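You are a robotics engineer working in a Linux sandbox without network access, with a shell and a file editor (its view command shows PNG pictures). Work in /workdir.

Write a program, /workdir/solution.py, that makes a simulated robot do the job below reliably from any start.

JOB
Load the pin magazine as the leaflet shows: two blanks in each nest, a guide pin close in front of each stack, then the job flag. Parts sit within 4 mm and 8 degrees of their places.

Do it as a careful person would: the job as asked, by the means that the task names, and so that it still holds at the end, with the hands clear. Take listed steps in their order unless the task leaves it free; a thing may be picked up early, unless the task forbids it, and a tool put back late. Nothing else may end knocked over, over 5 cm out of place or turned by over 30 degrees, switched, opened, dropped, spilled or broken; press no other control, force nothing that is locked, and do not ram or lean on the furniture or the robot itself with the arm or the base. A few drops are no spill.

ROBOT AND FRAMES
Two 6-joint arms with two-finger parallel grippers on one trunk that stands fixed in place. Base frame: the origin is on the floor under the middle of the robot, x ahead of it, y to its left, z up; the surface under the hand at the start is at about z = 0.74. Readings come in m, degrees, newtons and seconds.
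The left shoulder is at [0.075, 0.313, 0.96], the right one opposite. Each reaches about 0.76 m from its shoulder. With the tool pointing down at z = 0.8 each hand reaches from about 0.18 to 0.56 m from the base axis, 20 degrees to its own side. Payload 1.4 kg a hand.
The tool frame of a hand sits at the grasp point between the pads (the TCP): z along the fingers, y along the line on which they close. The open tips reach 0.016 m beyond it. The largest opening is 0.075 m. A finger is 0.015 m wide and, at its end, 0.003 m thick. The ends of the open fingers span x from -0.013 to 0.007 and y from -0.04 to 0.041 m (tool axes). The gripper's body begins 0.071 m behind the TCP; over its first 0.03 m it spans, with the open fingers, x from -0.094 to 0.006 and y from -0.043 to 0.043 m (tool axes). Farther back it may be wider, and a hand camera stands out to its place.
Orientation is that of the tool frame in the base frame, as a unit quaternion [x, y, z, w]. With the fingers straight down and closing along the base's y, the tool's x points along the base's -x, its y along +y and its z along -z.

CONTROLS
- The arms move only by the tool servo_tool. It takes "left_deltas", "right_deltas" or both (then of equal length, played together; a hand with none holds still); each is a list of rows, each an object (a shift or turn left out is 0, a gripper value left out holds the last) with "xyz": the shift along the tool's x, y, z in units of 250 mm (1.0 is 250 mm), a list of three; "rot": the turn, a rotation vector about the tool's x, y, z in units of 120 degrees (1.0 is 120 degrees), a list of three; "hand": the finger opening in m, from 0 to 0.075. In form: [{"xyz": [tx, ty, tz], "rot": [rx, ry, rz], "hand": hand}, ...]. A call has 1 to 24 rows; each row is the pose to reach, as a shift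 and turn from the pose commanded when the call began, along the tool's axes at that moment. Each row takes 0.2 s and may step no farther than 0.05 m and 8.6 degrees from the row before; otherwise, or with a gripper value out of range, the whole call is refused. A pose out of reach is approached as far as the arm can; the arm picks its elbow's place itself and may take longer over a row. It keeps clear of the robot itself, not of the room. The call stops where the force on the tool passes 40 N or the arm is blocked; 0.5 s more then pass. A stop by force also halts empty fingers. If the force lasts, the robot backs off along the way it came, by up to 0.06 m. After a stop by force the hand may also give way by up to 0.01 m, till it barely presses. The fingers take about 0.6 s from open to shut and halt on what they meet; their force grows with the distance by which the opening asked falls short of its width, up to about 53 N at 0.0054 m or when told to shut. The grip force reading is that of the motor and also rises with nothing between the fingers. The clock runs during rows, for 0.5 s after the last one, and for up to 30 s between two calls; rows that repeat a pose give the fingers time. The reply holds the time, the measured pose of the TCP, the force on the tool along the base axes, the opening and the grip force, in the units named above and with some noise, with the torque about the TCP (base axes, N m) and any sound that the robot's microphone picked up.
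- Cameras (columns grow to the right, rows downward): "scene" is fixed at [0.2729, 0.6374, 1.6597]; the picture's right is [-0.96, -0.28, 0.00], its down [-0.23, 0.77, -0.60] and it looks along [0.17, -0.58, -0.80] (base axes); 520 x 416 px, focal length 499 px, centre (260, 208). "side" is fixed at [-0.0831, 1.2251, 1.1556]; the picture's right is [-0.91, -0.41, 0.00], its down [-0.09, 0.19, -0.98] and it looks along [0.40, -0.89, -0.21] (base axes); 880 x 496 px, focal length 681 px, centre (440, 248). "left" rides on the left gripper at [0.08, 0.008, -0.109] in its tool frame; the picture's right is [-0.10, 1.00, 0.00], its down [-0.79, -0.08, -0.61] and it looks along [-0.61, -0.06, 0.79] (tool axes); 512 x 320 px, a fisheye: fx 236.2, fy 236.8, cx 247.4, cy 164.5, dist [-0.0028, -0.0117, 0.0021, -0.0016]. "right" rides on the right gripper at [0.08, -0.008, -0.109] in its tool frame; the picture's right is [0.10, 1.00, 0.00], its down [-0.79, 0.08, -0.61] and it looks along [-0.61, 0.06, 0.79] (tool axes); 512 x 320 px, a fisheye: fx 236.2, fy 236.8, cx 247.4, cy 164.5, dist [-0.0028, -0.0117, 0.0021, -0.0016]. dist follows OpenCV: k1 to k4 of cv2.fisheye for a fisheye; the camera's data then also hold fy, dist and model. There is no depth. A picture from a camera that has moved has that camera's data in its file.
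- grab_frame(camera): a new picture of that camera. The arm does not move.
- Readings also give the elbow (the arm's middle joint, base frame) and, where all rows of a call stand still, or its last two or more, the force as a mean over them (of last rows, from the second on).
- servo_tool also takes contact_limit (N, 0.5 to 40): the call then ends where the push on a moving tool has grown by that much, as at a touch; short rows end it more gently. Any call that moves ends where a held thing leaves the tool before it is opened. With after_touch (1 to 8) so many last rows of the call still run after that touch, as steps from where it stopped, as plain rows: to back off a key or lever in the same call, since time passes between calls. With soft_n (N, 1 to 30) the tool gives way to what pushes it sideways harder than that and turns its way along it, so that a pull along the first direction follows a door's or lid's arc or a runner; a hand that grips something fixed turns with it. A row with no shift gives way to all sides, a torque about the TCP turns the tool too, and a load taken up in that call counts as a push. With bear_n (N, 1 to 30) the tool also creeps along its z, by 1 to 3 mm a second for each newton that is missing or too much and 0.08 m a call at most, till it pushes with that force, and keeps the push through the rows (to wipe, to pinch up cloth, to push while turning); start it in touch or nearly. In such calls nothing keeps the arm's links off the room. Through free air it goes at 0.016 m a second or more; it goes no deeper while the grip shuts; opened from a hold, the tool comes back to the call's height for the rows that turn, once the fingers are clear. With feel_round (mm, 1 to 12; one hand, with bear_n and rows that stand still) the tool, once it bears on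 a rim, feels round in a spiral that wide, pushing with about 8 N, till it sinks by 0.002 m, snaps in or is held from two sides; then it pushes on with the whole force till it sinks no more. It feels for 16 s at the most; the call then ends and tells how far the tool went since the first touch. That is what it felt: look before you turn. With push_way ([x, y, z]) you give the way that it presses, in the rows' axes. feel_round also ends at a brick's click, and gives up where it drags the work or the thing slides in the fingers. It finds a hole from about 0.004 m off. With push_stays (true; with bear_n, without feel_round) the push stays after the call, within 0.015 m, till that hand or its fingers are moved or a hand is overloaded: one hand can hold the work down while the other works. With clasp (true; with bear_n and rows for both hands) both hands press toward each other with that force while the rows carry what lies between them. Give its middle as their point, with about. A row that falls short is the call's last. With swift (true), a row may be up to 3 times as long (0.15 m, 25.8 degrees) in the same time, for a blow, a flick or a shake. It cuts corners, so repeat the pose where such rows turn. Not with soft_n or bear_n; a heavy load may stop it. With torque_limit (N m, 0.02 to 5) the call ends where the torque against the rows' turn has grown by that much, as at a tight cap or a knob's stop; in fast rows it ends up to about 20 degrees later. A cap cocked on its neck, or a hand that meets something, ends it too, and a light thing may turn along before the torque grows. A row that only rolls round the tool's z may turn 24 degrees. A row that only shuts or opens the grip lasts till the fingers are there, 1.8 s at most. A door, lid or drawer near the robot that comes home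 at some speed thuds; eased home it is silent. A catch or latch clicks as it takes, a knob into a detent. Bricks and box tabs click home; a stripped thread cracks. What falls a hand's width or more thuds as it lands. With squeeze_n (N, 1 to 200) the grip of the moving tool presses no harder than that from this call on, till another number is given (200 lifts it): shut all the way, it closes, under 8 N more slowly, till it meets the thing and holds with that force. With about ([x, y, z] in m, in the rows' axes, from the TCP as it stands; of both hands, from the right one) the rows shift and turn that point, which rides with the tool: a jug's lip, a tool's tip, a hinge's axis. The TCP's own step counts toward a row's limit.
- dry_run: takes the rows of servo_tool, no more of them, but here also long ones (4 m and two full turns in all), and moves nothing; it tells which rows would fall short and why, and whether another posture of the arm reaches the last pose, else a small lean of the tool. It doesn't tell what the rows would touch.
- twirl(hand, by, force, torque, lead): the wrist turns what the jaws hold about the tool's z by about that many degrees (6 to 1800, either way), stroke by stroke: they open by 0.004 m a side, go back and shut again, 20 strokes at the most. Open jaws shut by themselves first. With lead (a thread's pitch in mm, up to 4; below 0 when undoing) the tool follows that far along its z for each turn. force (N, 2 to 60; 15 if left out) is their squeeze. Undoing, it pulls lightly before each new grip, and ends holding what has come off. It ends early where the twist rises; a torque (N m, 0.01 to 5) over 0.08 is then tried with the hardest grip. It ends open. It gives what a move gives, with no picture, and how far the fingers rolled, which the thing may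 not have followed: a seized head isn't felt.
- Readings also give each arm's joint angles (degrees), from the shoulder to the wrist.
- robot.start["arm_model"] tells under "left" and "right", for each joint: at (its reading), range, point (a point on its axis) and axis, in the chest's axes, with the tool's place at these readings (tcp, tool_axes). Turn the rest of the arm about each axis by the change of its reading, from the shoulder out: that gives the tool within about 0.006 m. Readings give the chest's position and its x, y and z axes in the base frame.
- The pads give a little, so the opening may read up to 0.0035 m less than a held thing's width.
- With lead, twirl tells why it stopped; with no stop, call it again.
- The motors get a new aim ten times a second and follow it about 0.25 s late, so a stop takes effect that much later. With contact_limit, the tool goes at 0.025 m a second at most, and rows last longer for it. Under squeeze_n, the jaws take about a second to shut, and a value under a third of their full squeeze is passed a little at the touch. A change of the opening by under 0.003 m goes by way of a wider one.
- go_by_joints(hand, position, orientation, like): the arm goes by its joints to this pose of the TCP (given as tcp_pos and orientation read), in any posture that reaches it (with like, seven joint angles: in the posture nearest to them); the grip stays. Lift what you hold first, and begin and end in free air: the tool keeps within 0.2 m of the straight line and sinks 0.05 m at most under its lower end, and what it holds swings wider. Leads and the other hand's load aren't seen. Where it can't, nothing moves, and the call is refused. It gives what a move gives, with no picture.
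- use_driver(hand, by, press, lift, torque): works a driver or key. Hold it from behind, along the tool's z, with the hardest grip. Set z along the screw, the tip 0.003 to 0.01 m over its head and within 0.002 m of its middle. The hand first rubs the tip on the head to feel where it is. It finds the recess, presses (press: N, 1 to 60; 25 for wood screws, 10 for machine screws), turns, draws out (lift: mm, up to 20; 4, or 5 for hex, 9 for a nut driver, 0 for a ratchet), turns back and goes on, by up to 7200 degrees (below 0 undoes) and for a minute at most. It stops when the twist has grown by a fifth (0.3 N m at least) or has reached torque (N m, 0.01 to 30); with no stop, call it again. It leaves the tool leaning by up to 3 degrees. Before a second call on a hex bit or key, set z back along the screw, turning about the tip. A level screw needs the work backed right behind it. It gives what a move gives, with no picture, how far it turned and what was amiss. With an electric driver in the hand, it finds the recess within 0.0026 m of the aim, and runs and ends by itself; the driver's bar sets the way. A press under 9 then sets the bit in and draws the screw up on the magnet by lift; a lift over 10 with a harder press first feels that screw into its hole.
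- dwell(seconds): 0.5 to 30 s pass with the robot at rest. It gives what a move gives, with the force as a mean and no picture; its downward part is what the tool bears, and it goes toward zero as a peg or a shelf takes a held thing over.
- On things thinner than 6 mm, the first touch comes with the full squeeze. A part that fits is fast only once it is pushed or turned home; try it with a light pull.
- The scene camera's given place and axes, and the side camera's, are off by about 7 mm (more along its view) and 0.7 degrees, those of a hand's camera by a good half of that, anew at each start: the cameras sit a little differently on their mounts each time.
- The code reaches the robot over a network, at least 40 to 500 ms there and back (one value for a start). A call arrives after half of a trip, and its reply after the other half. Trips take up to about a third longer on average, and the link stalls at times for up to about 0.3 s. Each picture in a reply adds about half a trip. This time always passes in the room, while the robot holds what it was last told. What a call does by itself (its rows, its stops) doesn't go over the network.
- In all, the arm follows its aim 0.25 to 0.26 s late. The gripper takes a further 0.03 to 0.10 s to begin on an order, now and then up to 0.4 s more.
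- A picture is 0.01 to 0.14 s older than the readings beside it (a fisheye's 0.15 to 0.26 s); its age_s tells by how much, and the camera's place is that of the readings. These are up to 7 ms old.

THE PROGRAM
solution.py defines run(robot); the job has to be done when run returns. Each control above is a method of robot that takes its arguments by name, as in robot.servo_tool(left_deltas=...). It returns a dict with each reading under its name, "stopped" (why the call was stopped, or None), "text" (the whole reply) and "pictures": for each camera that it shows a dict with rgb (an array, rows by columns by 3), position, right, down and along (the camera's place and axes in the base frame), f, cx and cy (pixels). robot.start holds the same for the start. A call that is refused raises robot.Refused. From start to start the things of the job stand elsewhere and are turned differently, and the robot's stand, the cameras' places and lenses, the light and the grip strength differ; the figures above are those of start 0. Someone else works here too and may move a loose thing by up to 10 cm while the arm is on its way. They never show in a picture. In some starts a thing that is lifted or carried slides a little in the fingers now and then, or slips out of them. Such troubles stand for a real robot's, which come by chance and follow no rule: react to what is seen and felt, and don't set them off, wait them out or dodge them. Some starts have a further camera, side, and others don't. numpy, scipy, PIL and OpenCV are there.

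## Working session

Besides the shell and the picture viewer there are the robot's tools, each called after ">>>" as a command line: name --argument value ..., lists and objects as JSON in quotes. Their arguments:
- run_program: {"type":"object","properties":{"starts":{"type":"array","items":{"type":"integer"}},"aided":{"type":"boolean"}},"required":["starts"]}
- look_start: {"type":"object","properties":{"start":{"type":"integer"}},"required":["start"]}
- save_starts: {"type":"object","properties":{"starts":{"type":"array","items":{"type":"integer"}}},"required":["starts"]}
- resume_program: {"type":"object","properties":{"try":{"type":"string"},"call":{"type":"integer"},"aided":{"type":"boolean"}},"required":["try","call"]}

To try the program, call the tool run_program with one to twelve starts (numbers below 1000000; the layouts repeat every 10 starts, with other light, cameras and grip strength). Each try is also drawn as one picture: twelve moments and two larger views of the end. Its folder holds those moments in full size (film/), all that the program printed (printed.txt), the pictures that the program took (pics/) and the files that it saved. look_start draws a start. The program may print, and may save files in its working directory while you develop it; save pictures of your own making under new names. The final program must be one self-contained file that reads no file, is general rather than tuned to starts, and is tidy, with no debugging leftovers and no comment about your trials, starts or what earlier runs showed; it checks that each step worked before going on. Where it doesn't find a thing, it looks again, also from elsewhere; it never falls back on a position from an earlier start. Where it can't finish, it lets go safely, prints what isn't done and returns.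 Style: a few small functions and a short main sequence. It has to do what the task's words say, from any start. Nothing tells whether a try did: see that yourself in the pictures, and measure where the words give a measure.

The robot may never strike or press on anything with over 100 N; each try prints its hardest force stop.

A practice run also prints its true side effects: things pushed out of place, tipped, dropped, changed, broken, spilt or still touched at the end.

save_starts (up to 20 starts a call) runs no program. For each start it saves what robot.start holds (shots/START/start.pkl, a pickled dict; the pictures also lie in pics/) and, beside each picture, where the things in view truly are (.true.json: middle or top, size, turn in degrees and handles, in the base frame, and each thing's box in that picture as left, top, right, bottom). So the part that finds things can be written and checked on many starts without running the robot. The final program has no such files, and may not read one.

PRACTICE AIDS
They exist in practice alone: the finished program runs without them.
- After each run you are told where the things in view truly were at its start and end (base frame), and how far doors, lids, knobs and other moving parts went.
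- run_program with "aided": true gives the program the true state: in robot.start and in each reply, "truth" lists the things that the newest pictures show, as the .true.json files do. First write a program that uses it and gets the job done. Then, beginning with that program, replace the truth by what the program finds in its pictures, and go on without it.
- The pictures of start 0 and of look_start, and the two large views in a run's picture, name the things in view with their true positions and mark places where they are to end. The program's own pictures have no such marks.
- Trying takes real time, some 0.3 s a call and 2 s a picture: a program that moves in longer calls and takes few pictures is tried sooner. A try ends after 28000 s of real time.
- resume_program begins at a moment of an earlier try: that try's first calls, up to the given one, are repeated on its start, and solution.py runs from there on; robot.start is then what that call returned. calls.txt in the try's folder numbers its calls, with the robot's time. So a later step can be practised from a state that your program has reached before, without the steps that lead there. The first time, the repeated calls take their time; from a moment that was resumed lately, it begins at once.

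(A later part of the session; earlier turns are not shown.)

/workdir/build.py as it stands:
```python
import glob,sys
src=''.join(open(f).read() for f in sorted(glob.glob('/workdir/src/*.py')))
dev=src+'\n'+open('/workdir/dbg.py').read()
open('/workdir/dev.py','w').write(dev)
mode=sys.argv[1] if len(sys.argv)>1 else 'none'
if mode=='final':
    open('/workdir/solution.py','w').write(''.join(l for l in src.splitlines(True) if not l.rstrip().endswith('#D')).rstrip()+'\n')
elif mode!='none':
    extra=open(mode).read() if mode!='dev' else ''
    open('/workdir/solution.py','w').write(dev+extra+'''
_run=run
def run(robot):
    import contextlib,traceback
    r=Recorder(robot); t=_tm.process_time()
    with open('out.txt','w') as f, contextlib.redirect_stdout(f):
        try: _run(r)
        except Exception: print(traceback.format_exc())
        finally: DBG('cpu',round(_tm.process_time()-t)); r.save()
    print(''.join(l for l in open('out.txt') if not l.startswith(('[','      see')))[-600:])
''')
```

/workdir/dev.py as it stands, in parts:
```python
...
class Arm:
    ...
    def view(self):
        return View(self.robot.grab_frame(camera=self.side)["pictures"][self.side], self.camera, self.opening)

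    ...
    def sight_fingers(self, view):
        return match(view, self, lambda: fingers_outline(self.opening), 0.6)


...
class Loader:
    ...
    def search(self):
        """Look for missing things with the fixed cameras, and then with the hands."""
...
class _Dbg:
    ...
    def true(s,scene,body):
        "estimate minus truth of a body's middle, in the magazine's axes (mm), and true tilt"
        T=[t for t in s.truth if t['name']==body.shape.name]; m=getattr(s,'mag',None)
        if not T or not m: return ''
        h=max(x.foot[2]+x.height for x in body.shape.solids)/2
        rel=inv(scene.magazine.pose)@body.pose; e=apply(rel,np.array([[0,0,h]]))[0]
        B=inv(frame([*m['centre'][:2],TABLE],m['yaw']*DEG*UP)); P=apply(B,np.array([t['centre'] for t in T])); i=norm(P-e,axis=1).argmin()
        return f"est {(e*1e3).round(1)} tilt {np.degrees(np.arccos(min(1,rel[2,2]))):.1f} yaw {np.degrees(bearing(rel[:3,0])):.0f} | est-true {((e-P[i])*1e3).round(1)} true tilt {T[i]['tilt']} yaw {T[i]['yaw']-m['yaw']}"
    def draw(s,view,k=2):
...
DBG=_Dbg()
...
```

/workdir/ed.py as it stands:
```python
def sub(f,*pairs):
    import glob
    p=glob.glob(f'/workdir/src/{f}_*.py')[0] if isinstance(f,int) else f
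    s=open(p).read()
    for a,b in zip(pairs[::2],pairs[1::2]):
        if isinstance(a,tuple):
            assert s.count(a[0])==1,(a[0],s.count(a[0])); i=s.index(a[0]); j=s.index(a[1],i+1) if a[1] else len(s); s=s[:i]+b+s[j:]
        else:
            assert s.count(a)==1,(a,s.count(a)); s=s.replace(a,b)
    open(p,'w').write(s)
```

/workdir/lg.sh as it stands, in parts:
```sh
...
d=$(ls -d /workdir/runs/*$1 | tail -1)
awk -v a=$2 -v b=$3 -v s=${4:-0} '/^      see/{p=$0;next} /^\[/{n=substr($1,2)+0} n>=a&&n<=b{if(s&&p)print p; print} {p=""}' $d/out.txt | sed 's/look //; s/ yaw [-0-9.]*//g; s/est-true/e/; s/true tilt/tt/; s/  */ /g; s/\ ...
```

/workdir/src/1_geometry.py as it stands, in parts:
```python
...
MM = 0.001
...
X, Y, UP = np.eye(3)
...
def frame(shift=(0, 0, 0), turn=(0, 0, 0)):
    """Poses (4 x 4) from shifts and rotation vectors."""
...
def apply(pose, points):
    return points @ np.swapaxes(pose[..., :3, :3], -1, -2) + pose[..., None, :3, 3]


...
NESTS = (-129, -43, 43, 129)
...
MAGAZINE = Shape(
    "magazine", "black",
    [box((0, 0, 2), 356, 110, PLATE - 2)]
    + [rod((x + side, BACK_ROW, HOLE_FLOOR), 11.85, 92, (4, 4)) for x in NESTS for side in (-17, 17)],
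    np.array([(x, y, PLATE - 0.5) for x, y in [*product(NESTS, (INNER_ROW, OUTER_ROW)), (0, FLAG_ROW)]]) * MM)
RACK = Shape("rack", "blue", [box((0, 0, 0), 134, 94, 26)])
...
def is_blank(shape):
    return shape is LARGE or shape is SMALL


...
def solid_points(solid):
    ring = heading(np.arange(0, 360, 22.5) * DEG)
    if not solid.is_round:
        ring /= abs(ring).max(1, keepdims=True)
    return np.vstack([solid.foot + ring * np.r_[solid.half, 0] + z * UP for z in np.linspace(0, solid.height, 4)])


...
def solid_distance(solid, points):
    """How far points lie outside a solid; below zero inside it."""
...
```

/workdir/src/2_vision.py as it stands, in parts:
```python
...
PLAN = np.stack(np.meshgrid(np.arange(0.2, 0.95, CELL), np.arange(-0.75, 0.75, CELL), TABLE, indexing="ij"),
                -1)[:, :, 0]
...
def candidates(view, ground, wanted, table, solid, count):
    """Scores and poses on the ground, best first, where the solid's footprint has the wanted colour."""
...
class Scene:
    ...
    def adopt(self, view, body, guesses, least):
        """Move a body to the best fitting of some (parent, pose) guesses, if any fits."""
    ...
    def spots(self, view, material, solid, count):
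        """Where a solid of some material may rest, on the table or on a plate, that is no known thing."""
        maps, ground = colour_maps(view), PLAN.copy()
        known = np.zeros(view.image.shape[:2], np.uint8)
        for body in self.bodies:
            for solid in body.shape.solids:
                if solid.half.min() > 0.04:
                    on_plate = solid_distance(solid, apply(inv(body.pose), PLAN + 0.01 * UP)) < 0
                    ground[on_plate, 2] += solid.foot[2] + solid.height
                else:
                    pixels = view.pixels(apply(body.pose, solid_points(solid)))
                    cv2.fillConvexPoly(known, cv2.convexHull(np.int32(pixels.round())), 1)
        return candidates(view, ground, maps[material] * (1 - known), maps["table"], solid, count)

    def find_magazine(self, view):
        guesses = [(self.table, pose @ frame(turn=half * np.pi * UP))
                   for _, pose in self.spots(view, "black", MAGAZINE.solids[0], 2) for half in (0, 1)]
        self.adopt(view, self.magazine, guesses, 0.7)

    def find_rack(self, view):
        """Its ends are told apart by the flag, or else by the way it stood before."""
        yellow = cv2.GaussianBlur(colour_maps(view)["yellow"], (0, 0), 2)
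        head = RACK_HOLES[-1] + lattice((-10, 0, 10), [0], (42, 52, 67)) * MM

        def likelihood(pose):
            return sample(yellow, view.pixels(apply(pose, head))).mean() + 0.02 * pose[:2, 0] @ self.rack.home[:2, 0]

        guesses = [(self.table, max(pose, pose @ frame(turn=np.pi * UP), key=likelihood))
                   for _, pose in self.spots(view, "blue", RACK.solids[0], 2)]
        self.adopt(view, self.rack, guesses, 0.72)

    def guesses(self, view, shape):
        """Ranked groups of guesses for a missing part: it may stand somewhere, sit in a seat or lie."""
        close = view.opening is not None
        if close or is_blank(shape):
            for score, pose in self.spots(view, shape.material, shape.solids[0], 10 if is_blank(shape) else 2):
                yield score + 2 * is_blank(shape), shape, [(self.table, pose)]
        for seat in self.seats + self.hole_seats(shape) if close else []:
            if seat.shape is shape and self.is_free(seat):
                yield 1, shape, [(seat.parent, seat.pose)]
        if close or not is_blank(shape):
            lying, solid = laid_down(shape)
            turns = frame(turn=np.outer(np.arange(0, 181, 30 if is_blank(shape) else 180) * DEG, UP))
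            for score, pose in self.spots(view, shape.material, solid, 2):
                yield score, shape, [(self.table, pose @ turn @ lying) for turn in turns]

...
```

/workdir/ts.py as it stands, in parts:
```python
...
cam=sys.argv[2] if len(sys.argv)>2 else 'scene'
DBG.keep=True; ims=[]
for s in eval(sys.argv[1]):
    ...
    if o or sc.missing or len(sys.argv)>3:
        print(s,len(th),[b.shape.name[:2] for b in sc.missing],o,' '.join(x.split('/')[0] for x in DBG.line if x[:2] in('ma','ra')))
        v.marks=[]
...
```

```bash
cd /workdir && export OMP_NUM_THREADS=1 OPENBLAS_NUM_THREADS=1 && python - <<'E'
from ed import sub
sub(2,('            for solid in body.shape.solids:\n                if solid.half.min()','        return candidates(view'),'''            for piece in body.shape.solids:
                if piece.half.min() > 0.04:
                    on_plate = solid_distance(piece, apply(inv(body.pose), PLAN + 0.01 * UP)) < 0
                    ground[on_plate, 2] += piece.foot[2] + piece.height
                else:
                    pixels = view.pixels(apply(body.pose, solid_points(piece)))
                    cv2.fillConvexPoly(known, cv2.convexHull(np.int32(pixels.round())), 1)
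''','10 if is_blank(shape) else 2','14 if is_blank(shape) else 2',
('        guesses = [(self.table, pose @ frame(turn=half','    def find_rack'),'''        """Its nests look alike, so it is also tried a nest farther either way."""
        ways = [frame(along * (NESTS[1] - NESTS[0]) * MM * X, half * np.pi * UP)
                for along, half in product((-1, 0, 1), (0, 1))]
        spots = self.spots(view, MAGAZINE.material, MAGAZINE.solids[0], 2)
        self.adopt(view, self.magazine, [(self.table, pose @ way) for (_, pose), way in product(spots, ways)], 0.72)

''','self.spots(view, "blue",','self.spots(view, RACK.material,')
sub('ts.py','DBG.keep=True;','DBG.keep=True; type(DBG).__call__=lambda *a:0;',"' '.join(x.split('/')[0] for x in DBG.line if x[:2] in('ma','ra'))","' '.join(x.split('/')[0] for x in DBG.line if x[:2] in('ma','ra') and '!' not in x)")
E
python build.py; (python ts.py 'range(30,60)' scene > /tmp/ts.txt 2>&1 &);  python ts.py 'range(30)' scene | cut -c1-120; sleep 20; cut -c1-120 /tmp/ts.txt
```

```text
0 15 ['sm'] [] ma0.87 ra1.00
1 15 ['sm'] [] ma0.95 ra0.94
2 15 ['ma'] [] ra0.97
3 15 ['sm', 'sm'] [] ma0.91 ra0.92
10 15 ['ra'] [] ma0.74
14 15 ['la'] [] ma0.88 ma0.88 ra0.76
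15 15 ['ma', 'sm', 'sm'] [] ra0.78
16 15 ['la', 'sm'] [] ma0.99 ma0.74 ma0.99 ra1.00
18 15 ['ra'] [] ma0.95 ma0.93
20 15 ['sm', 'la', 'sm'] [] ma0.99 ra1.00
21 15 ['la'] [] ma0.92 ra0.82
22 15 ['ma'] [] ra1.00
25 15 ['ma'] [] ra0.93
26 15 ['ma'] [] ra0.89
30 14 ['sm', 'sm', 'sm', 'sm'] ['rac->guide pin 13 -1'] ma0.88 ra1.00
31 15 ['sm'] [] ma0.87 ma0.87 ra0.96
32 15 ['ma'] [] ra1.00
34 15 ['la'] [] ma0.89 ma0.89 ra0.84
35 15 ['la'] [] ma0.78 ra0.92
37 15 ['sm'] [] ma0.99 ra1.00
39 15 ['ma'] [] ra1.00
41 15 ['la', 'sm'] [] ma0.88 ra0.89
42 15 ['ma'] [] ra0.93
44 15 ['ma', 'la'] [] ra0.98
45 15 ['ma'] [] ra0.99
46 15 ['sm'] [] ma0.85 ra0.79
50 15 ['sm'] [] ma0.89 ra0.95
51 15 ['ra'] [] ma0.91
52 15 ['ma'] [] ra0.98
54 15 ['sm'] [] ma0.92 ra0.90
56 15 ['ma', 'la', 'la'] ['sma->large blank 40 0'] ra0.81
```

```bash
cd /workdir && python - <<'E'
from ed import sub
sub(5,'''    def search(self):
        """Look for missing things with the fixed cameras, and then with the hands."""
        scene = self.scene
''','''    def search(self, wanted):
        """If wanted things are missing, look for them with the fixed cameras, and then with the hands."""
        scene = self.scene
        if all(body.parent for body in wanted):
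            return
''','''                if scene.missing:
                    base =''','''                if not all(body.parent for body in wanted):
                    base =''',
'''            if not magazine.parent:
                self.search()
''','''            self.search([magazine])
''','''                arm.sight_fingers(arm.view())
''','''                arm.sight_fingers(arm.view())
        self.search(self.scene.things)
''','''        if self.scene.missing:
            self.search()
''','''        self.search(self.scene.things)
''')
E
python build.py dev; python -m pyflakes dev.py 2>&1 | head
```

```text
python3.13: No module named pyflakes
```

>>> run_program --starts '[20,21,22,23,24,25,26,27,28,29,34,32]' --aided true

```text
start 20: the program ran to its end; ended at 697 s after 397 calls; force stops 0; side effects: none; picture: runs/012_start20/film.png
truly, at the start (base frame, m): pin magazine middle [0.453, 0.081, 0.789], turned -69.0 degrees; large blank middle [0.347, -0.154, 0.756], turned -89.0 degrees; large blank middle [0.539, -0.378, 0.756], turned 132.0 degrees; small blank middle [0.431, -0.25, 0.756], turned -41.0 degrees; small blank middle [0.661, -0.157, 0.756], turned 79.0 degrees; small blank middle [0.532, -0.141, 0.756], turned 10.0 degrees; small blank middle [0.337, -0.222, 0.756], turned -26.0 degrees; large blank middle [0.651, -0.268, 0.756], turned -142.0 degrees; large blank middle [0.518, -0.238, 0.756], turned 46.0 degrees; guide pin middle [0.578, 0.416, 0.792], turned -121.0 degrees; guide pin middle [0.555, 0.377, 0.792], turned -121.0 degrees; guide pin middle [0.531, 0.339, 0.792], turned -121.0 degrees; guide pin middle [0.621, 0.39, 0.792], turned -121.0 degrees; job flag middle [0.574, 0.313, 0.781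], turned -121.0 degrees; pin rack middle [0.576, 0.364, 0.753], turned -121.0 degrees
truly, at the end (base frame, m): pin magazine middle [0.453, 0.081, 0.789], turned -69.0 degrees; large blank middle [0.51, -0.036, 0.812], turned -129.0 degrees; large blank middle [0.416, 0.205, 0.812], turned 164.0 degrees; small blank middle [0.487, 0.047, 0.78], turned -10.0 degrees; small blank middle [0.455, 0.127, 0.78], turned 80.0 degrees; small blank middle [0.455, 0.128, 0.812], turned 21.0 degrees; small blank middle [0.487, 0.048, 0.812], turned 65.0 degrees; large blank middle [0.509, -0.035, 0.78], turned -109.0 degrees; large blank middle [0.416, 0.205, 0.78], turned 66.0 degrees; guide pin middle [0.48, -0.047, 0.792], turned -108.0 degrees; guide pin middle [0.463, 0.039, 0.792], turned -106.0 degrees; guide pin middle [0.432, 0.119, 0.792], turned -99.0 degrees; guide pin middle [0.385, 0.193, 0.792], turned -108.0 degrees; job flag middle [0.42, 0.068, 0.781], turned -69.0 degrees
Setback: the large blank is not where it was.
The magazine is loaded.

start 21: the program ran to its end; ended at 672 s after 425 calls; force stops 0; side effects: none; picture: runs/012_start21/film.png
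truly, at the start (base frame, m): pin magazine middle [0.561, -0.043, 0.789], turned -76.0 degrees; large blank middle [0.421, -0.278, 0.756], turned -76.0 degrees; large blank middle [0.625, -0.492, 0.756], turned -96.0 degrees; small blank middle [0.4, -0.381, 0.756], turned -47.0 degrees; small blank middle [0.642, -0.267, 0.756], turned -78.0 degrees; small blank middle [0.561, -0.324, 0.756], turned 21.0 degrees; small blank middle [0.462, -0.473, 0.756], turned -41.0 degrees; large blank middle [0.728, -0.387, 0.756], turned 9.0 degrees; large blank middle [0.57, -0.406, 0.756], turned 20.0 degrees; guide pin middle [0.448, 0.353, 0.792], turned -121.0 degrees; guide pin middle [0.425, 0.314, 0.792], turned -121.0 degrees; guide pin middle [0.402, 0.276, 0.792], turned -121.0 degrees; guide pin middle [0.491, 0.327, 0.792], turned -121.0 degrees; job flag middle [0.444, 0.25, 0.781], turned -121.0 degrees; pin rack middle [0.446, 0.301, 0.753], turned -121.0 degrees
truly, at the end (base frame, m): pin magazine middle [0.561, -0.043, 0.789], turned -76.0 degrees; large blank middle [0.54, 0.085, 0.812], turned -68.0 degrees; large blank middle [0.603, -0.165, 0.78], turned -61.0 degrees; small blank middle [0.591, -0.08, 0.812], turned -47.0 degrees; small blank middle [0.591, -0.08, 0.78], turned -73.0 degrees; small blank middle [0.57, 0.004, 0.812], turned 37.0 degrees; small blank middle [0.57, 0.003, 0.78], turned -5.0 degrees; large blank middle [0.603, -0.165, 0.812], turned 24.0 degrees; large blank middle [0.54, 0.085, 0.78], turned 46.0 degrees; guide pin middle [0.508, 0.077, 0.792], turned -115.0 degrees; guide pin middle [0.545, -0.003, 0.792], turned -105.0 degrees; guide pin middle [0.572, -0.173, 0.792], turned -166.0 degrees; guide pin middle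 [0.566, -0.086, 0.792], turned -126.0 degrees; job flag middle [0.527, -0.052, 0.781], turned -77.0 degrees
Setback: the right arm stopped: stopped in row 8 (right hand): the held thing left the tool; the commanded pose is now the measured one.
Setback: the large blank is no longer between the fingers.
Setback: the small blank is not where it was.
Setback: the right arm stopped: stopped in row 8 (right hand): the held thing left the tool; the commanded pose is now the measured one.
Setback: the small blank is no longer between the fingers.
The magazine is loaded.

start 22: the program ran to its end; ended at 835 s after 488 calls; force stops 0; side effects: none; picture: runs/012_start22/film.png
truly, at the start (base frame, m): pin magazine middle [0.461, -0.067, 0.789], turned -160.0 degrees; large blank middle [0.657, -0.24, 0.756], turned -127.0 degrees; large blank middle [0.614, -0.502, 0.756], turned -57.0 degrees; small blank middle [0.485, -0.282, 0.756], turned -143.0 degrees; small blank middle [0.7, -0.329, 0.756], turned -69.0 degrees; small blank middle [0.551, -0.226, 0.756], turned -48.0 degrees; small blank middle [0.538, -0.425, 0.756], turned -48.0 degrees; large blank middle [0.705, -0.412, 0.756], turned 3.0 degrees; large blank middle [0.621, -0.4, 0.756], turned 32.0 degrees; guide pin middle [0.426, 0.29, 0.792], turned -56.0 degrees; guide pin middle [0.451, 0.252, 0.792], turned -56.0 degrees; guide pin middle [0.476, 0.215, 0.792], turned -56.0 degrees; guide pin middle [0.468, 0.318, 0.792], turned -56.0 degrees; job flag middle [0.518, 0.243, 0.781], turned -56.0 degrees; pin rack middle [0.472, 0.266, 0.753], turned -56.0 degrees
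truly, at the end (base frame, m): pin magazine middle [0.461, -0.067, 0.789], turned -160.0 degrees; large blank middle [0.345, -0.123, 0.812], turned 163.0 degrees; large blank middle [0.345, -0.123, 0.78], turned -97.0 degrees; small blank middle [0.509, -0.071, 0.78], turned -32.0 degrees; small blank middle [0.428, -0.101, 0.812], turned -128.0 degrees; small blank middle [0.508, -0.071, 0.812], turned -17.0 degrees; small blank middle [0.428, -0.101, 0.78], turned 13.0 degrees; large blank middle [0.587, -0.032, 0.812], turned -25.0 degrees; large blank middle [0.586, -0.033, 0.78], turned 9.0 degrees; guide pin middle [0.333, -0.092, 0.792], turned -129.0 degrees; guide pin middle [0.5, -0.047, 0.792], turned -121.0 degrees; guide pin middle [0.419, -0.077, 0.792], turned -120.0 degrees; guide pin middle [0.575, -0.002, 0.792], turned -130.0 degrees; job flag middle [0.449, -0.035, 0.781], turned -159.0 degrees
The magazine is loaded.

start 23: the program ran to its end; ended at 612 s after 377 calls; force stops 0; side effects: none; picture: runs/012_start23/film.png
truly, at the start (base frame, m): pin magazine middle [0.53, 0.138, 0.789], turned -8.0 degrees; large blank middle [0.42, 0.013, 0.756], turned -98.0 degrees; large blank middle [0.67, -0.291, 0.756], turned -72.0 degrees; small blank middle [0.437, -0.08, 0.756], turned 37.0 degrees; small blank middle [0.719, -0.105, 0.756], turned -70.0 degrees; small blank middle [0.639, -0.059, 0.756], turned -24.0 degrees; small blank middle [0.486, -0.289, 0.756], turned 41.0 degrees; large blank middle [0.705, -0.209, 0.756], turned 21.0 degrees; large blank middle [0.525, -0.116, 0.756], turned 17.0 degrees; guide pin middle [0.5, 0.541, 0.792], turned -102.0 degrees; guide pin middle [0.49, 0.497,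 0.792], turned -102.0 degrees; guide pin middle [0.481, 0.453, 0.792], turned -102.0 degrees; guide pin middle [0.548, 0.53, 0.792], turned -102.0 degrees; job flag middle [0.53, 0.442, 0.781], turned -102.0 degrees; pin rack middle [0.515, 0.492, 0.753], turned -102.0 degrees
truly, at the end (base frame, m): pin magazine middle [0.53, 0.138, 0.789], turned -8.0 degrees; large blank middle [0.403, 0.167, 0.812], turned -57.0 degrees; large blank middle [0.658, 0.129, 0.812], turned -2.0 degrees; small blank middle [0.575, 0.151, 0.812], turned 79.0 degrees; small blank middle [0.576, 0.15, 0.78], turned -8.0 degrees; small blank middle [0.49, 0.164, 0.78], turned 37.0 degrees; small blank middle [0.49, 0.164, 0.812], turned 123.0 degrees; large blank middle [0.659, 0.13, 0.78], turned 70.0 degrees; large blank middle [0.404, 0.167, 0.78], turned 78.0 degrees; guide pin middle [0.5, 0.541, 0.792], turned -102.0 degrees; guide pin middle [0.49, 0.497, 0.792], turned -102.0 degrees; guide pin middle [0.481, 0.453, 0.792], turned -102.0 degrees; guide pin middle [0.547, 0.528, 0.792], turned -106.0 degrees; job flag middle [0.53, 0.442, 0.781], turned -102.0 degrees
Setback: the guide pin is not where it was.
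Setback: no grip brings a part there.
Setback: no grip brings a part there.
Setback: no grip brings a part there.
Setback: no grip brings a part there.
Setback: no grip brings a part there.
Setback: no grip brings a part there.
Setback: no grip brings a part there.
Setback: no grip brings a part there.
Not done: the guide pin of nest 1, the guide pin of nest 4, the guide pin of nest 2, the guide pin of nest 3, the job flag.

start 24: the program ran to its end; ended at 270 s after 169 calls; force stops 0; side effects: none; picture: runs/012_start24/film.png
truly, at the start (base frame, m): pin magazine middle [0.531, -0.073, 0.789], turned -72.0 degrees; large blank middle [0.506, -0.316, 0.756], turned -86.0 degrees; large blank middle [0.696, -0.495, 0.756], turned -178.0 degrees; small blank middle [0.433, -0.359, 0.756], turned -63.0 degrees; small blank middle [0.717, -0.265, 0.756], turned -21.0 degrees; small blank middle [0.732, -0.188, 0.756], turned -44.0 degrees; small blank middle [0.523, -0.412, 0.756], turned -21.0 degrees; large blank middle [0.797, -0.378, 0.756], turned 13.0 degrees; large blank middle [0.687, -0.419, 0.756], turned 16.0 degrees; guide pin middle [0.466, 0.303, 0.792], turned -100.0 degrees; guide pin middle [0.458, 0.259, 0.792], turned -100.0 degrees; guide pin middle [0.45, 0.214, 0.792], turned -100.0 degrees; guide pin middle [0.515, 0.294, 0.792], turned -100.0 degrees; job flag middle [0.499, 0.205, 0.781], turned -100.0 degrees; pin rack middle [0.482, 0.254, 0.753], turned -100.0 degrees
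truly, at the end (base frame, m): pin magazine middle [0.531, -0.073, 0.789], turned -72.0 degrees; large blank middle [0.501, 0.052, 0.78], turned -68.0 degrees; large blank middle [0.5, 0.052, 0.812], turned -141.0 degrees; small blank middle [0.536, -0.026, 0.78], turned -35.0 degrees; small blank middle [0.717, -0.265, 0.756], turned -21.0 degrees; small blank middle [0.732, -0.188, 0.756], turned -44.0 degrees; small blank middle [0.563, -0.108, 0.78], turned 8.0 degrees; large blank middle [0.788, -0.472, 0.756], turned 12.0 degrees; large blank middle [0.582, -0.193, 0.78], turned 64.0 degrees; guide pin middle [0.466, 0.303, 0.792], turned -100.0 degrees; guide pin middle [0.458, 0.259, 0.792], turned -100.0 degrees; guide pin middle [0.45, 0.214, 0.792], turned -100.0 degrees; guide pin middle [0.515, 0.294, 0.792], turned -100.0 degrees; job flag middle [0.499, 0.205, 0.781], turned -100.0 degrees
Setback: the large blank is not where it was.
Setback: no grip brings a part there.
Setback: no grip brings a part there.
Setback: no grip brings a part there.
Setback: no grip brings a part there.
Setback: no grip brings a part there.
Setback: no grip brings a part there.
Setback: no grip brings a part there.
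Setback: no grip brings a part there.
Not done: the upper blank of nest 4, the upper blank of nest 2, the upper blank of nest 3, the guide pin of nest 1, the guide pin of nest 4, the guide pin of nest 2, the guide pin of nest 3, the job flag.

start 25: the program ran to its end; ended at 816 s after 429 calls; force stops 0; side effects: none; picture: runs/012_start25/film.png
truly, at the start (base frame, m): pin magazine middle [0.533, 0.086, 0.789], turned -31.0 degrees; large blank middle [0.545, -0.142, 0.756], turned -92.0 degrees; large blank middle [0.642, -0.412, 0.756], turned -124.0 degrees; small blank middle [0.439, -0.232, 0.756], turned 47.0 degrees; small blank middle [0.681, -0.097, 0.756], turned -21.0 degrees; small blank middle [0.571, -0.253, 0.756], turned -42.0 degrees; small blank middle [0.403, -0.301, 0.756], turned -18.0 degrees; large blank middle [0.751, -0.213, 0.756], turned 11.0 degrees; large blank middle [0.658, -0.314, 0.756], turned 41.0 degrees; guide pin middle [0.494, 0.42, 0.792], turned -73.0 degrees; guide pin middle [0.507, 0.377, 0.792], turned -73.0 degrees; guide pin middle [0.52, 0.334, 0.792], turned -73.0 degrees; guide pin middle [0.541, 0.434, 0.792], turned -73.0 degrees; job flag middle [0.568, 0.348, 0.781], turned -73.0 degrees; pin rack middle [0.531, 0.384, 0.753], turned -73.0 degrees
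truly, at the end (base frame, m): pin magazine middle [0.533, 0.086, 0.789], turned -31.0 degrees; large blank middle [0.428, 0.162, 0.78], turned -52.0 degrees; large blank middle [0.429, 0.161, 0.812], turned -54.0 degrees; small blank middle [0.581, 0.082, 0.78], turned 97.0 degrees; small blank middle [0.507, 0.126, 0.78], turned 19.0 degrees; small blank middle [0.507, 0.125, 0.812], turned 28.0 degrees; small blank middle [0.581, 0.08, 0.812], turned 3.0 degrees; large blank middle [0.65, 0.03, 0.812], turned 81.0 degrees; large blank middle [0.65, 0.03, 0.78], turned 102.0 degrees; guide pin middle [0.412, 0.134, 0.792], turned -30.0 degrees; guide pin middle [0.567, 0.06, 0.792], turned -41.0 degrees; guide pin middle [0.633, 0.002, 0.792], turned -160.0 degrees; guide pin middle [0.494, 0.104, 0.792], turned -31.0 degrees; job flag middle [0.516, 0.056, 0.781], turned -31.0 degrees
The magazine is loaded.

start 26: the program ran to its end; ended at 995 s after 570 calls; force stops 0; side effects: none; picture: runs/012_start26/film.png
truly, at the start (base frame, m): pin magazine middle [0.498, 0.033, 0.789], turned -108.0 degrees; large blank middle [0.392, -0.203, 0.756], turned -80.0 degrees; large blank middle [0.696, -0.389, 0.756], turned -85.0 degrees; small blank middle [0.49, -0.256, 0.756], turned -63.0 degrees; small blank middle [0.648, -0.209, 0.756], turned -56.0 degrees; small blank middle [0.579, -0.198, 0.756], turned -77.0 degrees; small blank middle [0.378, -0.276, 0.756], turned 77.0 degrees; large blank middle [0.678, -0.304, 0.756], turned 27.0 degrees; large blank middle [0.589, -0.343, 0.756], turned 13.0 degrees; guide pin middle [0.52, 0.412, 0.792], turned -98.0 degrees; guide pin middle [0.514, 0.367, 0.792], turned -98.0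 degrees; guide pin middle [0.507, 0.323, 0.792], turned -98.0 degrees; guide pin middle [0.57, 0.404, 0.792], turned -98.0 degrees; job flag middle [0.556, 0.315, 0.781], turned -98.0 degrees; pin rack middle [0.538, 0.364, 0.753], turned -98.0 degrees
truly, at the end (base frame, m): pin magazine middle [0.498, 0.033, 0.789], turned -108.0 degrees; large blank middle [0.549, 0.152, 0.78], turned -38.0 degrees; large blank middle [0.548, 0.152, 0.812], turned -82.0 degrees; small blank middle [0.504, -0.014, 0.78], turned -90.0 degrees; small blank middle [0.504, -0.014, 0.812], turned -83.0 degrees; small blank middle [0.531, 0.067, 0.812], turned -114.0 degrees; small blank middle [0.53, 0.067, 0.78], turned 119.0 degrees; large blank middle [0.469, -0.094, 0.812], turned 0.0 degrees; large blank middle [0.469, -0.093, 0.78], turned -5.0 degrees; guide pin middle [0.48, -0.007, 0.792], turned -123.0 degrees; guide pin middle [0.438, -0.084, 0.792], turned -128.0 degrees; guide pin middle [0.506, 0.075, 0.792], turned -120.0 degrees; guide pin middle [0.518, 0.162, 0.792], turned -127.0 degrees; job flag middle [0.465, 0.043, 0.781], turned -108.0 degrees
The magazine is loaded.

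start 27: the program ran to its end; ended at 1440 s after 1008 calls; force stops 1, the hardest at 40 N; side effects: none; picture: runs/012_start27/film.png
truly, at the start (base frame, m): pin magazine middle [0.494, 0.183, 0.789], turned 7.0 degrees; large blank middle [0.671, -0.02, 0.756], turned -95.0 degrees; large blank middle [0.616, -0.286, 0.756], turned -92.0 degrees; small blank middle [0.462, -0.12, 0.756], turned 166.0 degrees; small blank middle [0.602, -0.006, 0.756], turned -84.0 degrees; small blank middle [0.677, -0.103, 0.756], turned -38.0 degrees; small blank middle [0.537, -0.278, 0.756], turned -20.0 degrees; large blank middle [0.732, -0.232, 0.756], turned 37.0 degrees; large blank middle [0.624, -0.194, 0.756], turned 30.0 degrees; guide pin middle [0.504, 0.473, 0.792], turned -119.0 degrees; guide pin middle [0.482, 0.434, 0.792], turned -119.0 degrees; guide pin middle [0.46, 0.395, 0.792], turned -119.0 degrees; guide pin middle [0.548, 0.449, 0.792], turned -119.0 degrees; job flag middle [0.504, 0.37, 0.781], turned -119.0 degrees; pin rack middle [0.504, 0.422, 0.753], turned -119.0 degrees
truly, at the end (base frame, m): pin magazine middle [0.494, 0.183, 0.789], turned 7.0 degrees; large blank middle [0.621, 0.209, 0.78], turned -9.0 degrees; large blank middle [0.365, 0.177, 0.812], turned 3.0 degrees; small blank middle [0.462, -0.12, 0.756], turned 166.0 degrees; small blank middle [0.449, 0.197, 0.812], turned -8.0 degrees; small blank middle [0.449, 0.197, 0.78], turned 38.0 degrees; small blank middle [0.534, 0.207, 0.78], turned 67.0 degrees; large blank middle [0.621, 0.209, 0.812], turned 82.0 degrees; large blank middle [0.366, 0.178, 0.78], turned 117.0 degrees; guide pin middle [0.504, 0.473, 0.792], turned -119.0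 degrees; guide pin middle [0.482, 0.434, 0.792], turned -119.0 degrees; guide pin middle [0.46, 0.395, 0.792], turned -119.0 degrees; guide pin middle [0.548, 0.449, 0.792], turned -119.0 degrees; job flag middle [0.504, 0.37, 0.781], turned -119.0 degrees
s goal.
Setback: the right hand stays 7 mm off its goal.
Setback: the right hand stays 7 mm off its goal.
Setback: the right hand stays 6 mm off its goal.
Setback: the right hand stays 7 mm off its goal.
Setback: the right hand stays 6 mm off its goal.
Setback: the right hand stays 6 mm off its goal.
Setback: the right hand stays 7 mm off its goal.
Setback: the right hand stays 6 mm off its goal.
Setback: the right hand stays 7 mm off its goal.
Not done: the upper blank of nest 3, the guide pin of nest 1, the guide pin of nest 4, the guide pin of nest 2, the guide pin of nest 3, the job flag.

start 28: the program ran to its end; ended at 623 s after 324 calls; force stops 0; side effects: none; picture: runs/012_start28/film.png
truly, at the start (base frame, m): pin magazine middle [0.495, -0.06, 0.789], turned -153.0 degrees; large blank middle [0.385, -0.257, 0.756], turned -102.0 degrees; large blank middle [0.565, -0.432, 0.756], turned -111.0 degrees; small blank middle [0.495, -0.276, 0.756], turned 64.0 degrees; small blank middle [0.66, -0.243, 0.756], turned -37.0 degrees; small blank middle [0.555, -0.257, 0.756], turned 7.0 degrees; small blank middle [0.391, -0.338, 0.756], turned 20.0 degrees; large blank middle [0.654, -0.352, 0.756], turned -9.0 degrees; large blank middle [0.572, -0.325, 0.756], turned 1.0 degrees; guide pin middle [0.567, 0.394, 0.792], turned -101.0 degrees; guide pin middle [0.558, 0.35, 0.792], turned -101.0 degrees; guide pin middle [0.549, 0.306, 0.792], turned -101.0 degrees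; guide pin middle [0.616, 0.384, 0.792], turned -101.0 degrees; job flag middle [0.598, 0.296, 0.781], turned -101.0 degrees; pin rack middle [0.582, 0.345, 0.753], turned -101.0 degrees
truly, at the end (base frame, m): pin magazine middle [0.495, -0.06, 0.789], turned -153.0 degrees; large blank middle [0.615, -0.013, 0.78], turned -135.0 degrees; large blank middle [0.384, -0.128, 0.78], turned -153.0 degrees; small blank middle [0.397, -0.269, 0.756], turned 63.0 degrees; small blank middle [0.542, -0.059, 0.812], turned -103.0 degrees; small blank middle [0.466, -0.096, 0.78], turned 54.0 degrees; small blank middle [0.543, -0.058, 0.78], turned 17.0 degrees; large blank middle [0.615, -0.012, 0.812], turned -41.0 degrees; large blank middle [0.385, -0.128, 0.812], turned -52.0 degrees; guide pin middle [0.567, 0.394, 0.792], turned -101.0 degrees; guide pin middle [0.558, 0.35, 0.792], turned -101.0 degrees; guide pin middle [0.549, 0.306, 0.792], turned -101.0 degrees; guide pin middle [0.616, 0.384, 0.792], turned -101.0 degrees; job flag middle [0.598, 0.296, 0.781], turned -101.0 degrees
Setback: the small blank is not where it was.
Setback: no grip brings a part there.
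Setback: no grip brings a part there.
Setback: no grip brings a part there.
Setback: no grip brings a part there.
Setback: no grip brings a part there.
Setback: no grip brings a part there.
Setback: no grip brings a part there.
Setback: no grip brings a part there.
Setback: no grip brings a part there.
Not done: the upper blank of nest 3, the guide pin of nest 1, the guide pin of nest 4, the guide pin of nest 2, the guide pin of nest 3, the job flag.

start 29: the program ran to its end; ended at 799 s after 485 calls; force stops 0; side effects: none; picture: runs/012_start29/film.png
truly, at the start (base frame, m): pin magazine middle [0.502, 0.037, 0.789], turned -108.0 degrees; large blank middle [0.455, -0.21, 0.756], turned 28.0 degrees; large blank middle [0.635, -0.461, 0.756], turned -90.0 degrees; small blank middle [0.499, -0.298, 0.756], turned -58.0 degrees; small blank middle [0.645, -0.298, 0.756], turned -45.0 degrees; small blank middle [0.528, -0.192, 0.756], turned 17.0 degrees; small blank middle [0.456, -0.396, 0.756], turned -32.0 degrees; large blank middle [0.738, -0.363, 0.756], turned 13.0 degrees; large blank middle [0.602, -0.382, 0.756], turned 46.0 degrees; guide pin middle [0.479, 0.376, 0.792], turned -115.0 degrees; guide pin middle [0.46, 0.335, 0.792], turned -115.0 degrees; guide pin middle [0.441, 0.294, 0.792], turned -115.0 degrees; guide pin middle [0.524, 0.354, 0.792], turned -115.0 degrees; job flag middle [0.486, 0.273, 0.781], turned -115.0 degrees; pin rack middle [0.483, 0.324, 0.753], turned -115.0 degrees
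truly, at the end (base frame, m): pin magazine middle [0.502, 0.037, 0.789], turned -108.0 degrees; large blank middle [0.553, 0.156, 0.78], turned 61.0 degrees; large blank middle [0.472, -0.089, 0.812], turned -97.0 degrees; small blank middle [0.533, 0.071, 0.78], turned -75.0 degrees; small blank middle [0.507, -0.01, 0.78], turned -62.0 degrees; small blank middle [0.507, -0.009, 0.812], turned -10.0 degrees; small blank middle [0.535, 0.072, 0.812], turned -40.0 degrees; large blank middle [0.552, 0.156, 0.812], turned 15.0 degrees; large blank middle [0.472, -0.088, 0.78], turned 37.0 degrees; guide pin middle [0.483, -0.002, 0.792], turned -148.0 degrees; guide pin middle [0.51, 0.08, 0.792], turned -140.0 degrees; guide pin middle [0.522, 0.167, 0.792], turned -138.0 degrees; guide pin middle [0.441, -0.078, 0.792], turned -148.0 degrees; job flag middle [0.469, 0.048, 0.781], turned -108.0 degrees
The magazine is loaded.

start 34: the program ran to its end; ended at 325 s after 167 calls; force stops 0; side effects: none; picture: runs/012_start34/film.png
truly, at the start (base frame, m): pin magazine middle [0.531, -0.073, 0.789], turned -72.0 degrees; large blank middle [0.506, -0.316, 0.756], turned -86.0 degrees; large blank middle [0.696, -0.495, 0.756], turned -178.0 degrees; small blank middle [0.433, -0.359, 0.756], turned -63.0 degrees; small blank middle [0.717, -0.265, 0.756], turned -21.0 degrees; small blank middle [0.732, -0.188, 0.756], turned -44.0 degrees; small blank middle [0.523, -0.412, 0.756], turned -21.0 degrees; large blank middle [0.797, -0.378, 0.756], turned 13.0 degrees; large blank middle [0.687, -0.419, 0.756], turned 16.0 degrees; guide pin middle [0.466, 0.303, 0.792], turned -100.0 degrees; guide pin middle [0.458, 0.259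, 0.792], turned -100.0 degrees; guide pin middle [0.45, 0.214, 0.792], turned -100.0 degrees; guide pin middle [0.515, 0.294, 0.792], turned -100.0 degrees; job flag middle [0.499, 0.205, 0.781], turned -100.0 degrees; pin rack middle [0.482, 0.254, 0.753], turned -100.0 degrees
truly, at the end (base frame, m): pin magazine middle [0.531, -0.073, 0.789], turned -72.0 degrees; large blank middle [0.501, 0.052, 0.78], turned -68.0 degrees; large blank middle [0.5, 0.052, 0.812], turned -140.0 degrees; small blank middle [0.536, -0.026, 0.78], turned -35.0 degrees; small blank middle [0.717, -0.265, 0.756], turned -21.0 degrees; small blank middle [0.732, -0.188, 0.756], turned -44.0 degrees; small blank middle [0.563, -0.108, 0.78], turned 7.0 degrees; large blank middle [0.797, -0.378, 0.756], turned 13.0 degrees; large blank middle [0.582, -0.192, 0.78], turned 64.0 degrees; guide pin middle [0.466, 0.303, 0.792], turned -100.0 degrees; guide pin middle [0.458, 0.259, 0.792], turned -100.0 degrees; guide pin middle [0.45, 0.214, 0.792], turned -100.0 degrees; guide pin middle [0.515, 0.294, 0.792], turned -100.0 degrees; job flag middle [0.499, 0.205, 0.781], turned -100.0 degrees
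Setback: no grip brings a part there.
Setback: no grip brings a part there.
Setback: no grip brings a part there.
Setback: no grip brings a part there.
Setback: no grip brings a part there.
Setback: no grip brings a part there.
Setback: no grip brings a part there.
Setback: no grip brings a part there.
Setback: no grip brings a part there.
Not done: the upper blank of nest 4, the upper blank of nest 2, the upper blank of nest 3, the guide pin of nest 1, the guide pin of nest 4, the guide pin of nest 2, the guide pin of nest 3, the job flag.

start 32: the program ran to its end; ended at 662 s after 424 calls; force stops 0; side effects: none; picture: runs/012_start32/film.png
truly, at the start (base frame, m): pin magazine middle [0.461, -0.067, 0.789], turned -160.0 degrees; large blank middle [0.657, -0.24, 0.756], turned -127.0 degrees; large blank middle [0.614, -0.502, 0.756], turned -57.0 degrees; small blank middle [0.485, -0.282, 0.756], turned -143.0 degrees; small blank middle [0.7, -0.329, 0.756], turned -69.0 degrees; small blank middle [0.551, -0.226, 0.756], turned -48.0 degrees; small blank middle [0.538, -0.425, 0.756], turned -48.0 degrees; large blank middle [0.705, -0.412, 0.756], turned 3.0 degrees; large blank middle [0.621, -0.4, 0.756], turned 32.0 degrees; guide pin middle [0.426, 0.29, 0.792], turned -56.0 degrees; guide pin middle [0.451, 0.252, 0.792], turned -56.0 degrees; guide pin middle [0.476, 0.215, 0.792], turned -56.0 degrees; guide pin middle [0.468, 0.318, 0.792], turned -56.0 degrees; job flag middle [0.518, 0.243, 0.781], turned -56.0 degrees; pin rack middle [0.472, 0.266, 0.753], turned -56.0 degrees
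truly, at the end (base frame, m): pin magazine middle [0.461, -0.067, 0.789], turned -160.0 degrees; large blank middle [0.586, -0.033, 0.812], turned -175.0 degrees; large blank middle [0.344, -0.123, 0.78], turned -97.0 degrees; small blank middle [0.509, -0.071, 0.78], turned -32.0 degrees; small blank middle [0.428, -0.101, 0.812], turned -127.0 degrees; small blank middle [0.509, -0.071, 0.812], turned -18.0 degrees; small blank middle [0.428, -0.101, 0.78], turned 13.0 degrees; large blank middle [0.345, -0.123, 0.812], turned -42.0 degrees; large blank middle [0.586, -0.032, 0.78], turned 4.0 degrees; guide pin middle [0.333, -0.093, 0.792], turned -129.0 degrees; guide pin middle [0.5, -0.047, 0.792], turned -122.0 degrees; guide pin middle [0.476, 0.215, 0.792], turned -60.0 degrees; guide pin middle [0.575, -0.002, 0.792], turned -129.0 degrees; job flag middle [0.518, 0.243, 0.781], turned -56.0 degrees
Setback: the guide pin does not go into its hole.
Setback: the guide pin is no longer between the fingers.
Setback: the left arm stopped: stopped in row 1 (left hand): the held thing left the tool; the commanded pose is now the measured one.
Setback: no grip brings a part there.
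Setback: no grip brings a part there.
Setback: no grip brings a part there.
Setback: no grip brings a part there.
Setback: no grip brings a part there.
Setback: no grip brings a part there.
Setback: no grip brings a part there.
Setback: no grip brings a part there.
Not done: the guide pin of nest 3, the job flag.
```

```bash
cd /workdir; for s in 23 32; do echo "== $s"; grep -v '^      see\|^Setback' runs/012_start$s/out.txt | grep -v "no grip" | tail -n $([ $s = 23 ] && echo 14 || echo 34) | sed 's/look //; s/ yaw [-0-9.]*//g; s/est-true/e/; s/true tilt/tt/; s/  */ /g; s/\[ /[/g; s/ \]/]/g' | cut -c1-170; done; grep -h cpu runs/012*/out.txt | tr '\n' ' '
```

```text
== 23
[340] right est [42.1 -1.4 86.4] tilt 6.9 | e [0.5 -0.1 -0.6] tt 8 F [-1.2 -1.2 0.9]
[349] right est [43.6 16. 77.5] tilt 7.5 | e [0.3 0.8 -0.5] tt 8 F [0.3 -0.1 -0.1]
[354] right est [42.6 18.6 72.] tilt 0.0 | e [-0.1 -0.5 -0.] tt 0 F [0.2 0.6 -2.5]
[354] MOVE the guide pin of nest 1 left 1.6 pitch 35 spin -180 tip [-2.6 0. 77.] off [0. 0. 6.]
[360] left est [-36.6 391.4 52.] tilt 0.0 | e [0.1 0.8 -0.] tt 0 F [-3.5 -1.3 -0.6]
[361] left est [-36.6 391.4 52.] tilt 0.0 | e [0.1 0.8 -0.] tt 0 F [-3.5 -1.3 -0.6]
[363] left est [-36.6 391.4 52.] tilt 0.0 | e [0.1 0.8 -0.] tt 0 F [1.3 1.3 1.]
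[373] LOST guide pin
[373] LOST rack
[373] SETBACK work_on the guide pin is not where it was
[376] FOUND guide pin 0.68 est [305.2 -191.3 5.9] tilt 90.0 | e [397.6 -496.4 -46.1] tt 0
[377] survey 0
Not done: the guide pin of nest 1, the guide pin of nest 4, the guide pin of nest 2, the guide pin of nest 3, the job flag.
[377] cpu 115
== 32
[382] left est [-43.4 -5.5 68.] tilt 0.3 | e [0.1 -0.1 1.] tt 1 F [-0.2 1.6 5.1]
[382] short 10.0
[384] left est [-43.4 -4.9 68.] tilt 0.4 | e [-0.3 -0.4 1.] tt 0 F [-3. 2.8 3.8]
[384] short 10.0
[386] left est [-43.6 -4. 67.9] tilt 0.9 | e [0.5 0.2 0.9] tt 1 F [-3.3 1.9 2.9]
[386] short 9.9
[388] left est [-43.8 -3.7 67.8] tilt 1.0 | e [0.3 0.5 0.8] tt 1 F [-2.6 1.9 2.5]
[388] short 9.9
[388] SETBACK work_on the guide pin does not go into its hole
[389] MOVE the guide pin of nest 2 left 0.3 pitch 53 spin 0 tip [-0.6 0. 75.9] off [0. 0. 6.]
[393] left est [-41.7 -10.5 171.7] tilt 0.3 | e [-0.3 1.1 0.7] tt 1 F [4.3 -1.6 -1.6]
[395] left est [-41.6 -13.1 83.8] tilt 0.2 | e [0.5 0.3 0.8] tt 2 F [1.6 -0.2 0.7]
[399] left est [-43.4 -7.3 75.2] tilt 0.5 | e [-0.2 0.4 1.2] tt 1 F [-0.7 0.4 -0.4]
[401] left est [-43.7 -3. 68.4] tilt 0.8 | e [0.4 1.1 0.4] tt 1 F [-1.6 1. 3.3]
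[401] short 10.4
[403] left est [-43.7 -2.4 68.4] tilt 1.0 | e [0.1 0.9 0.4] tt 1 F [-2.2 2.6 2.6]
[403] short 10.4
[405] left est [-43.4 -2.5 67.9] tilt 1.2 | e [0.7 1.7 0.9] tt 1 F [-2.2 1.2 2.6]
[405] short 9.9
[407] left est [-43.4 -2.7 60.] tilt 0.6 | e [0.7 1.5 1.] tt 2 F [-1.2 1.6 0.1]
[407] short 2.0
[410] left est [-43. -5.3 53.4] tilt 0.1 | e [0.5 0.1 1.4] tt 0 F [-0.3 0.5 -1.2]
[410] MOVE the guide pin of nest 3 left 1.0 pitch 35 spin 0 tip [-2.6 0. 77.] off [0. 0. 6.]
[413] left est [-112.9 -259.7 52.] tilt 0.4 | e [-2.4 0.2 -0.] tt 0 F [1.9 -0.7 -0.4]
[415] left est [-112.9 -259.6 52.] tilt 0.4 | e [-2.4 0.3 -0.] tt 0 F [-1.3 0.9 0.4]
[417] left est [-112.9 -259.5 52.] tilt 0.5 | e [-2.4 0.3 -0.] tt 0 F [0. 0.8 1.2]
[418] closed 0.0107 [-0.2 -1. 2.3]
[419] SETBACK work_on the guide pin is no longer between the fingers
[420] REPLY {'stopped': 'stopped in row 1 (left hand): the held thing left the tool; the commanded pose is now the measured one', 'stopped in row 1 (left hand)': 'the hel
[420] SETBACK grip the left arm stopped: stopped in row 1 (left hand): the held thing left the tool; the commanded pose is now the measured one
[423] FOUND guide pin 0.67 est [-206.3 362.2 5.9] tilt 90.0 | e [-76.9 384.3 -46.1] tt 0
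[424] survey 0
Not done: the guide pin of nest 3, the job flag.
[424] cpu 151
[397] cpu 65 [425] cpu 67 [488] cpu 76 [377] cpu 115 [169] cpu 50 [429] cpu 68 [570] cpu 93 [1008] cpu 113 [324] cpu 76 [485] cpu 80 [424] cpu 151 [167] cpu 46 
```

```bash
cd /workdir; python ov.py 012_start23 360,363,373,376; cp v/a.png v/b.png; grep -A1 -B1 '^\[3\(60\|61\|63\|73\|76\)\]' runs/012_start23/out.txt | grep see | cut -c1-260; python ov.py 012_start32 382,388,423,405
```

```text
      see ra!0.46/3.6/28 gu!0.43/2.3/54 gu!0.46/2.1/54 gu!0.41/2.2/39 jo!0.17/1.3/23
      see ra!0.54/3.5/28 gu!0.48/2.3/54 gu!0.38/4.5/55 gu!0.49/2.1/39 jo!0.13/0.9/23
      see ra!0.53/3.2/34 gu!0.45/2.2/51 gu!0.33/4.5/52 gu!0.28/0.6/61 gu!0.42/2.4/33 jo!0.23/1.4/30
      see (2.7) (8.9) (7.3) (4.3) (4.1) (4.0) (4.0) (3.2) (3.1) ra!0.41/3.4/39 gu!0.32/0.6/50 gu!0.48/3.3/50 gu!0.45/1.5/74 gu!0.41/1.8/61 jo!0.23/1.5/31 gu!0.42/3.7/36
      see gu!0.17/0.9/48 gu!0.04/0.4/71 gu!0.57/0.3/40 gu!0.60/1.6/40 gu!0.55/0.9/40 gu!0.53/0.8/40
      see ma0.94/1.3/281 la0.91/0.3/34 sm!0.71/0.3/17 la0.95/0.5/20 sm!0.66/0.5/29 la1.00/0.4/19 sm!0.65/0.5/26 la0.83/0.4/35 sm!0.72/0.4/18 ra1.00/0.6/76 gu0.88/1.3/40 gu0.88/1.4/40
      see ma!0.49/1.2/346 ra0.98/0.5/93 la!0.53/0.2/36 sm!0.67/0.0/12 la!0.61/0.4/18 sm!0.58/0.3/26 sm!0.39/0.3/33 la!0.52/0.1/23 sm!0.38/0.1/13 gu0.98/0.6/44 gu0.95/0.6/44 gu0.84/0.3/44 gu!0.42/0.2/40 jo0.96/0.3/26
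```

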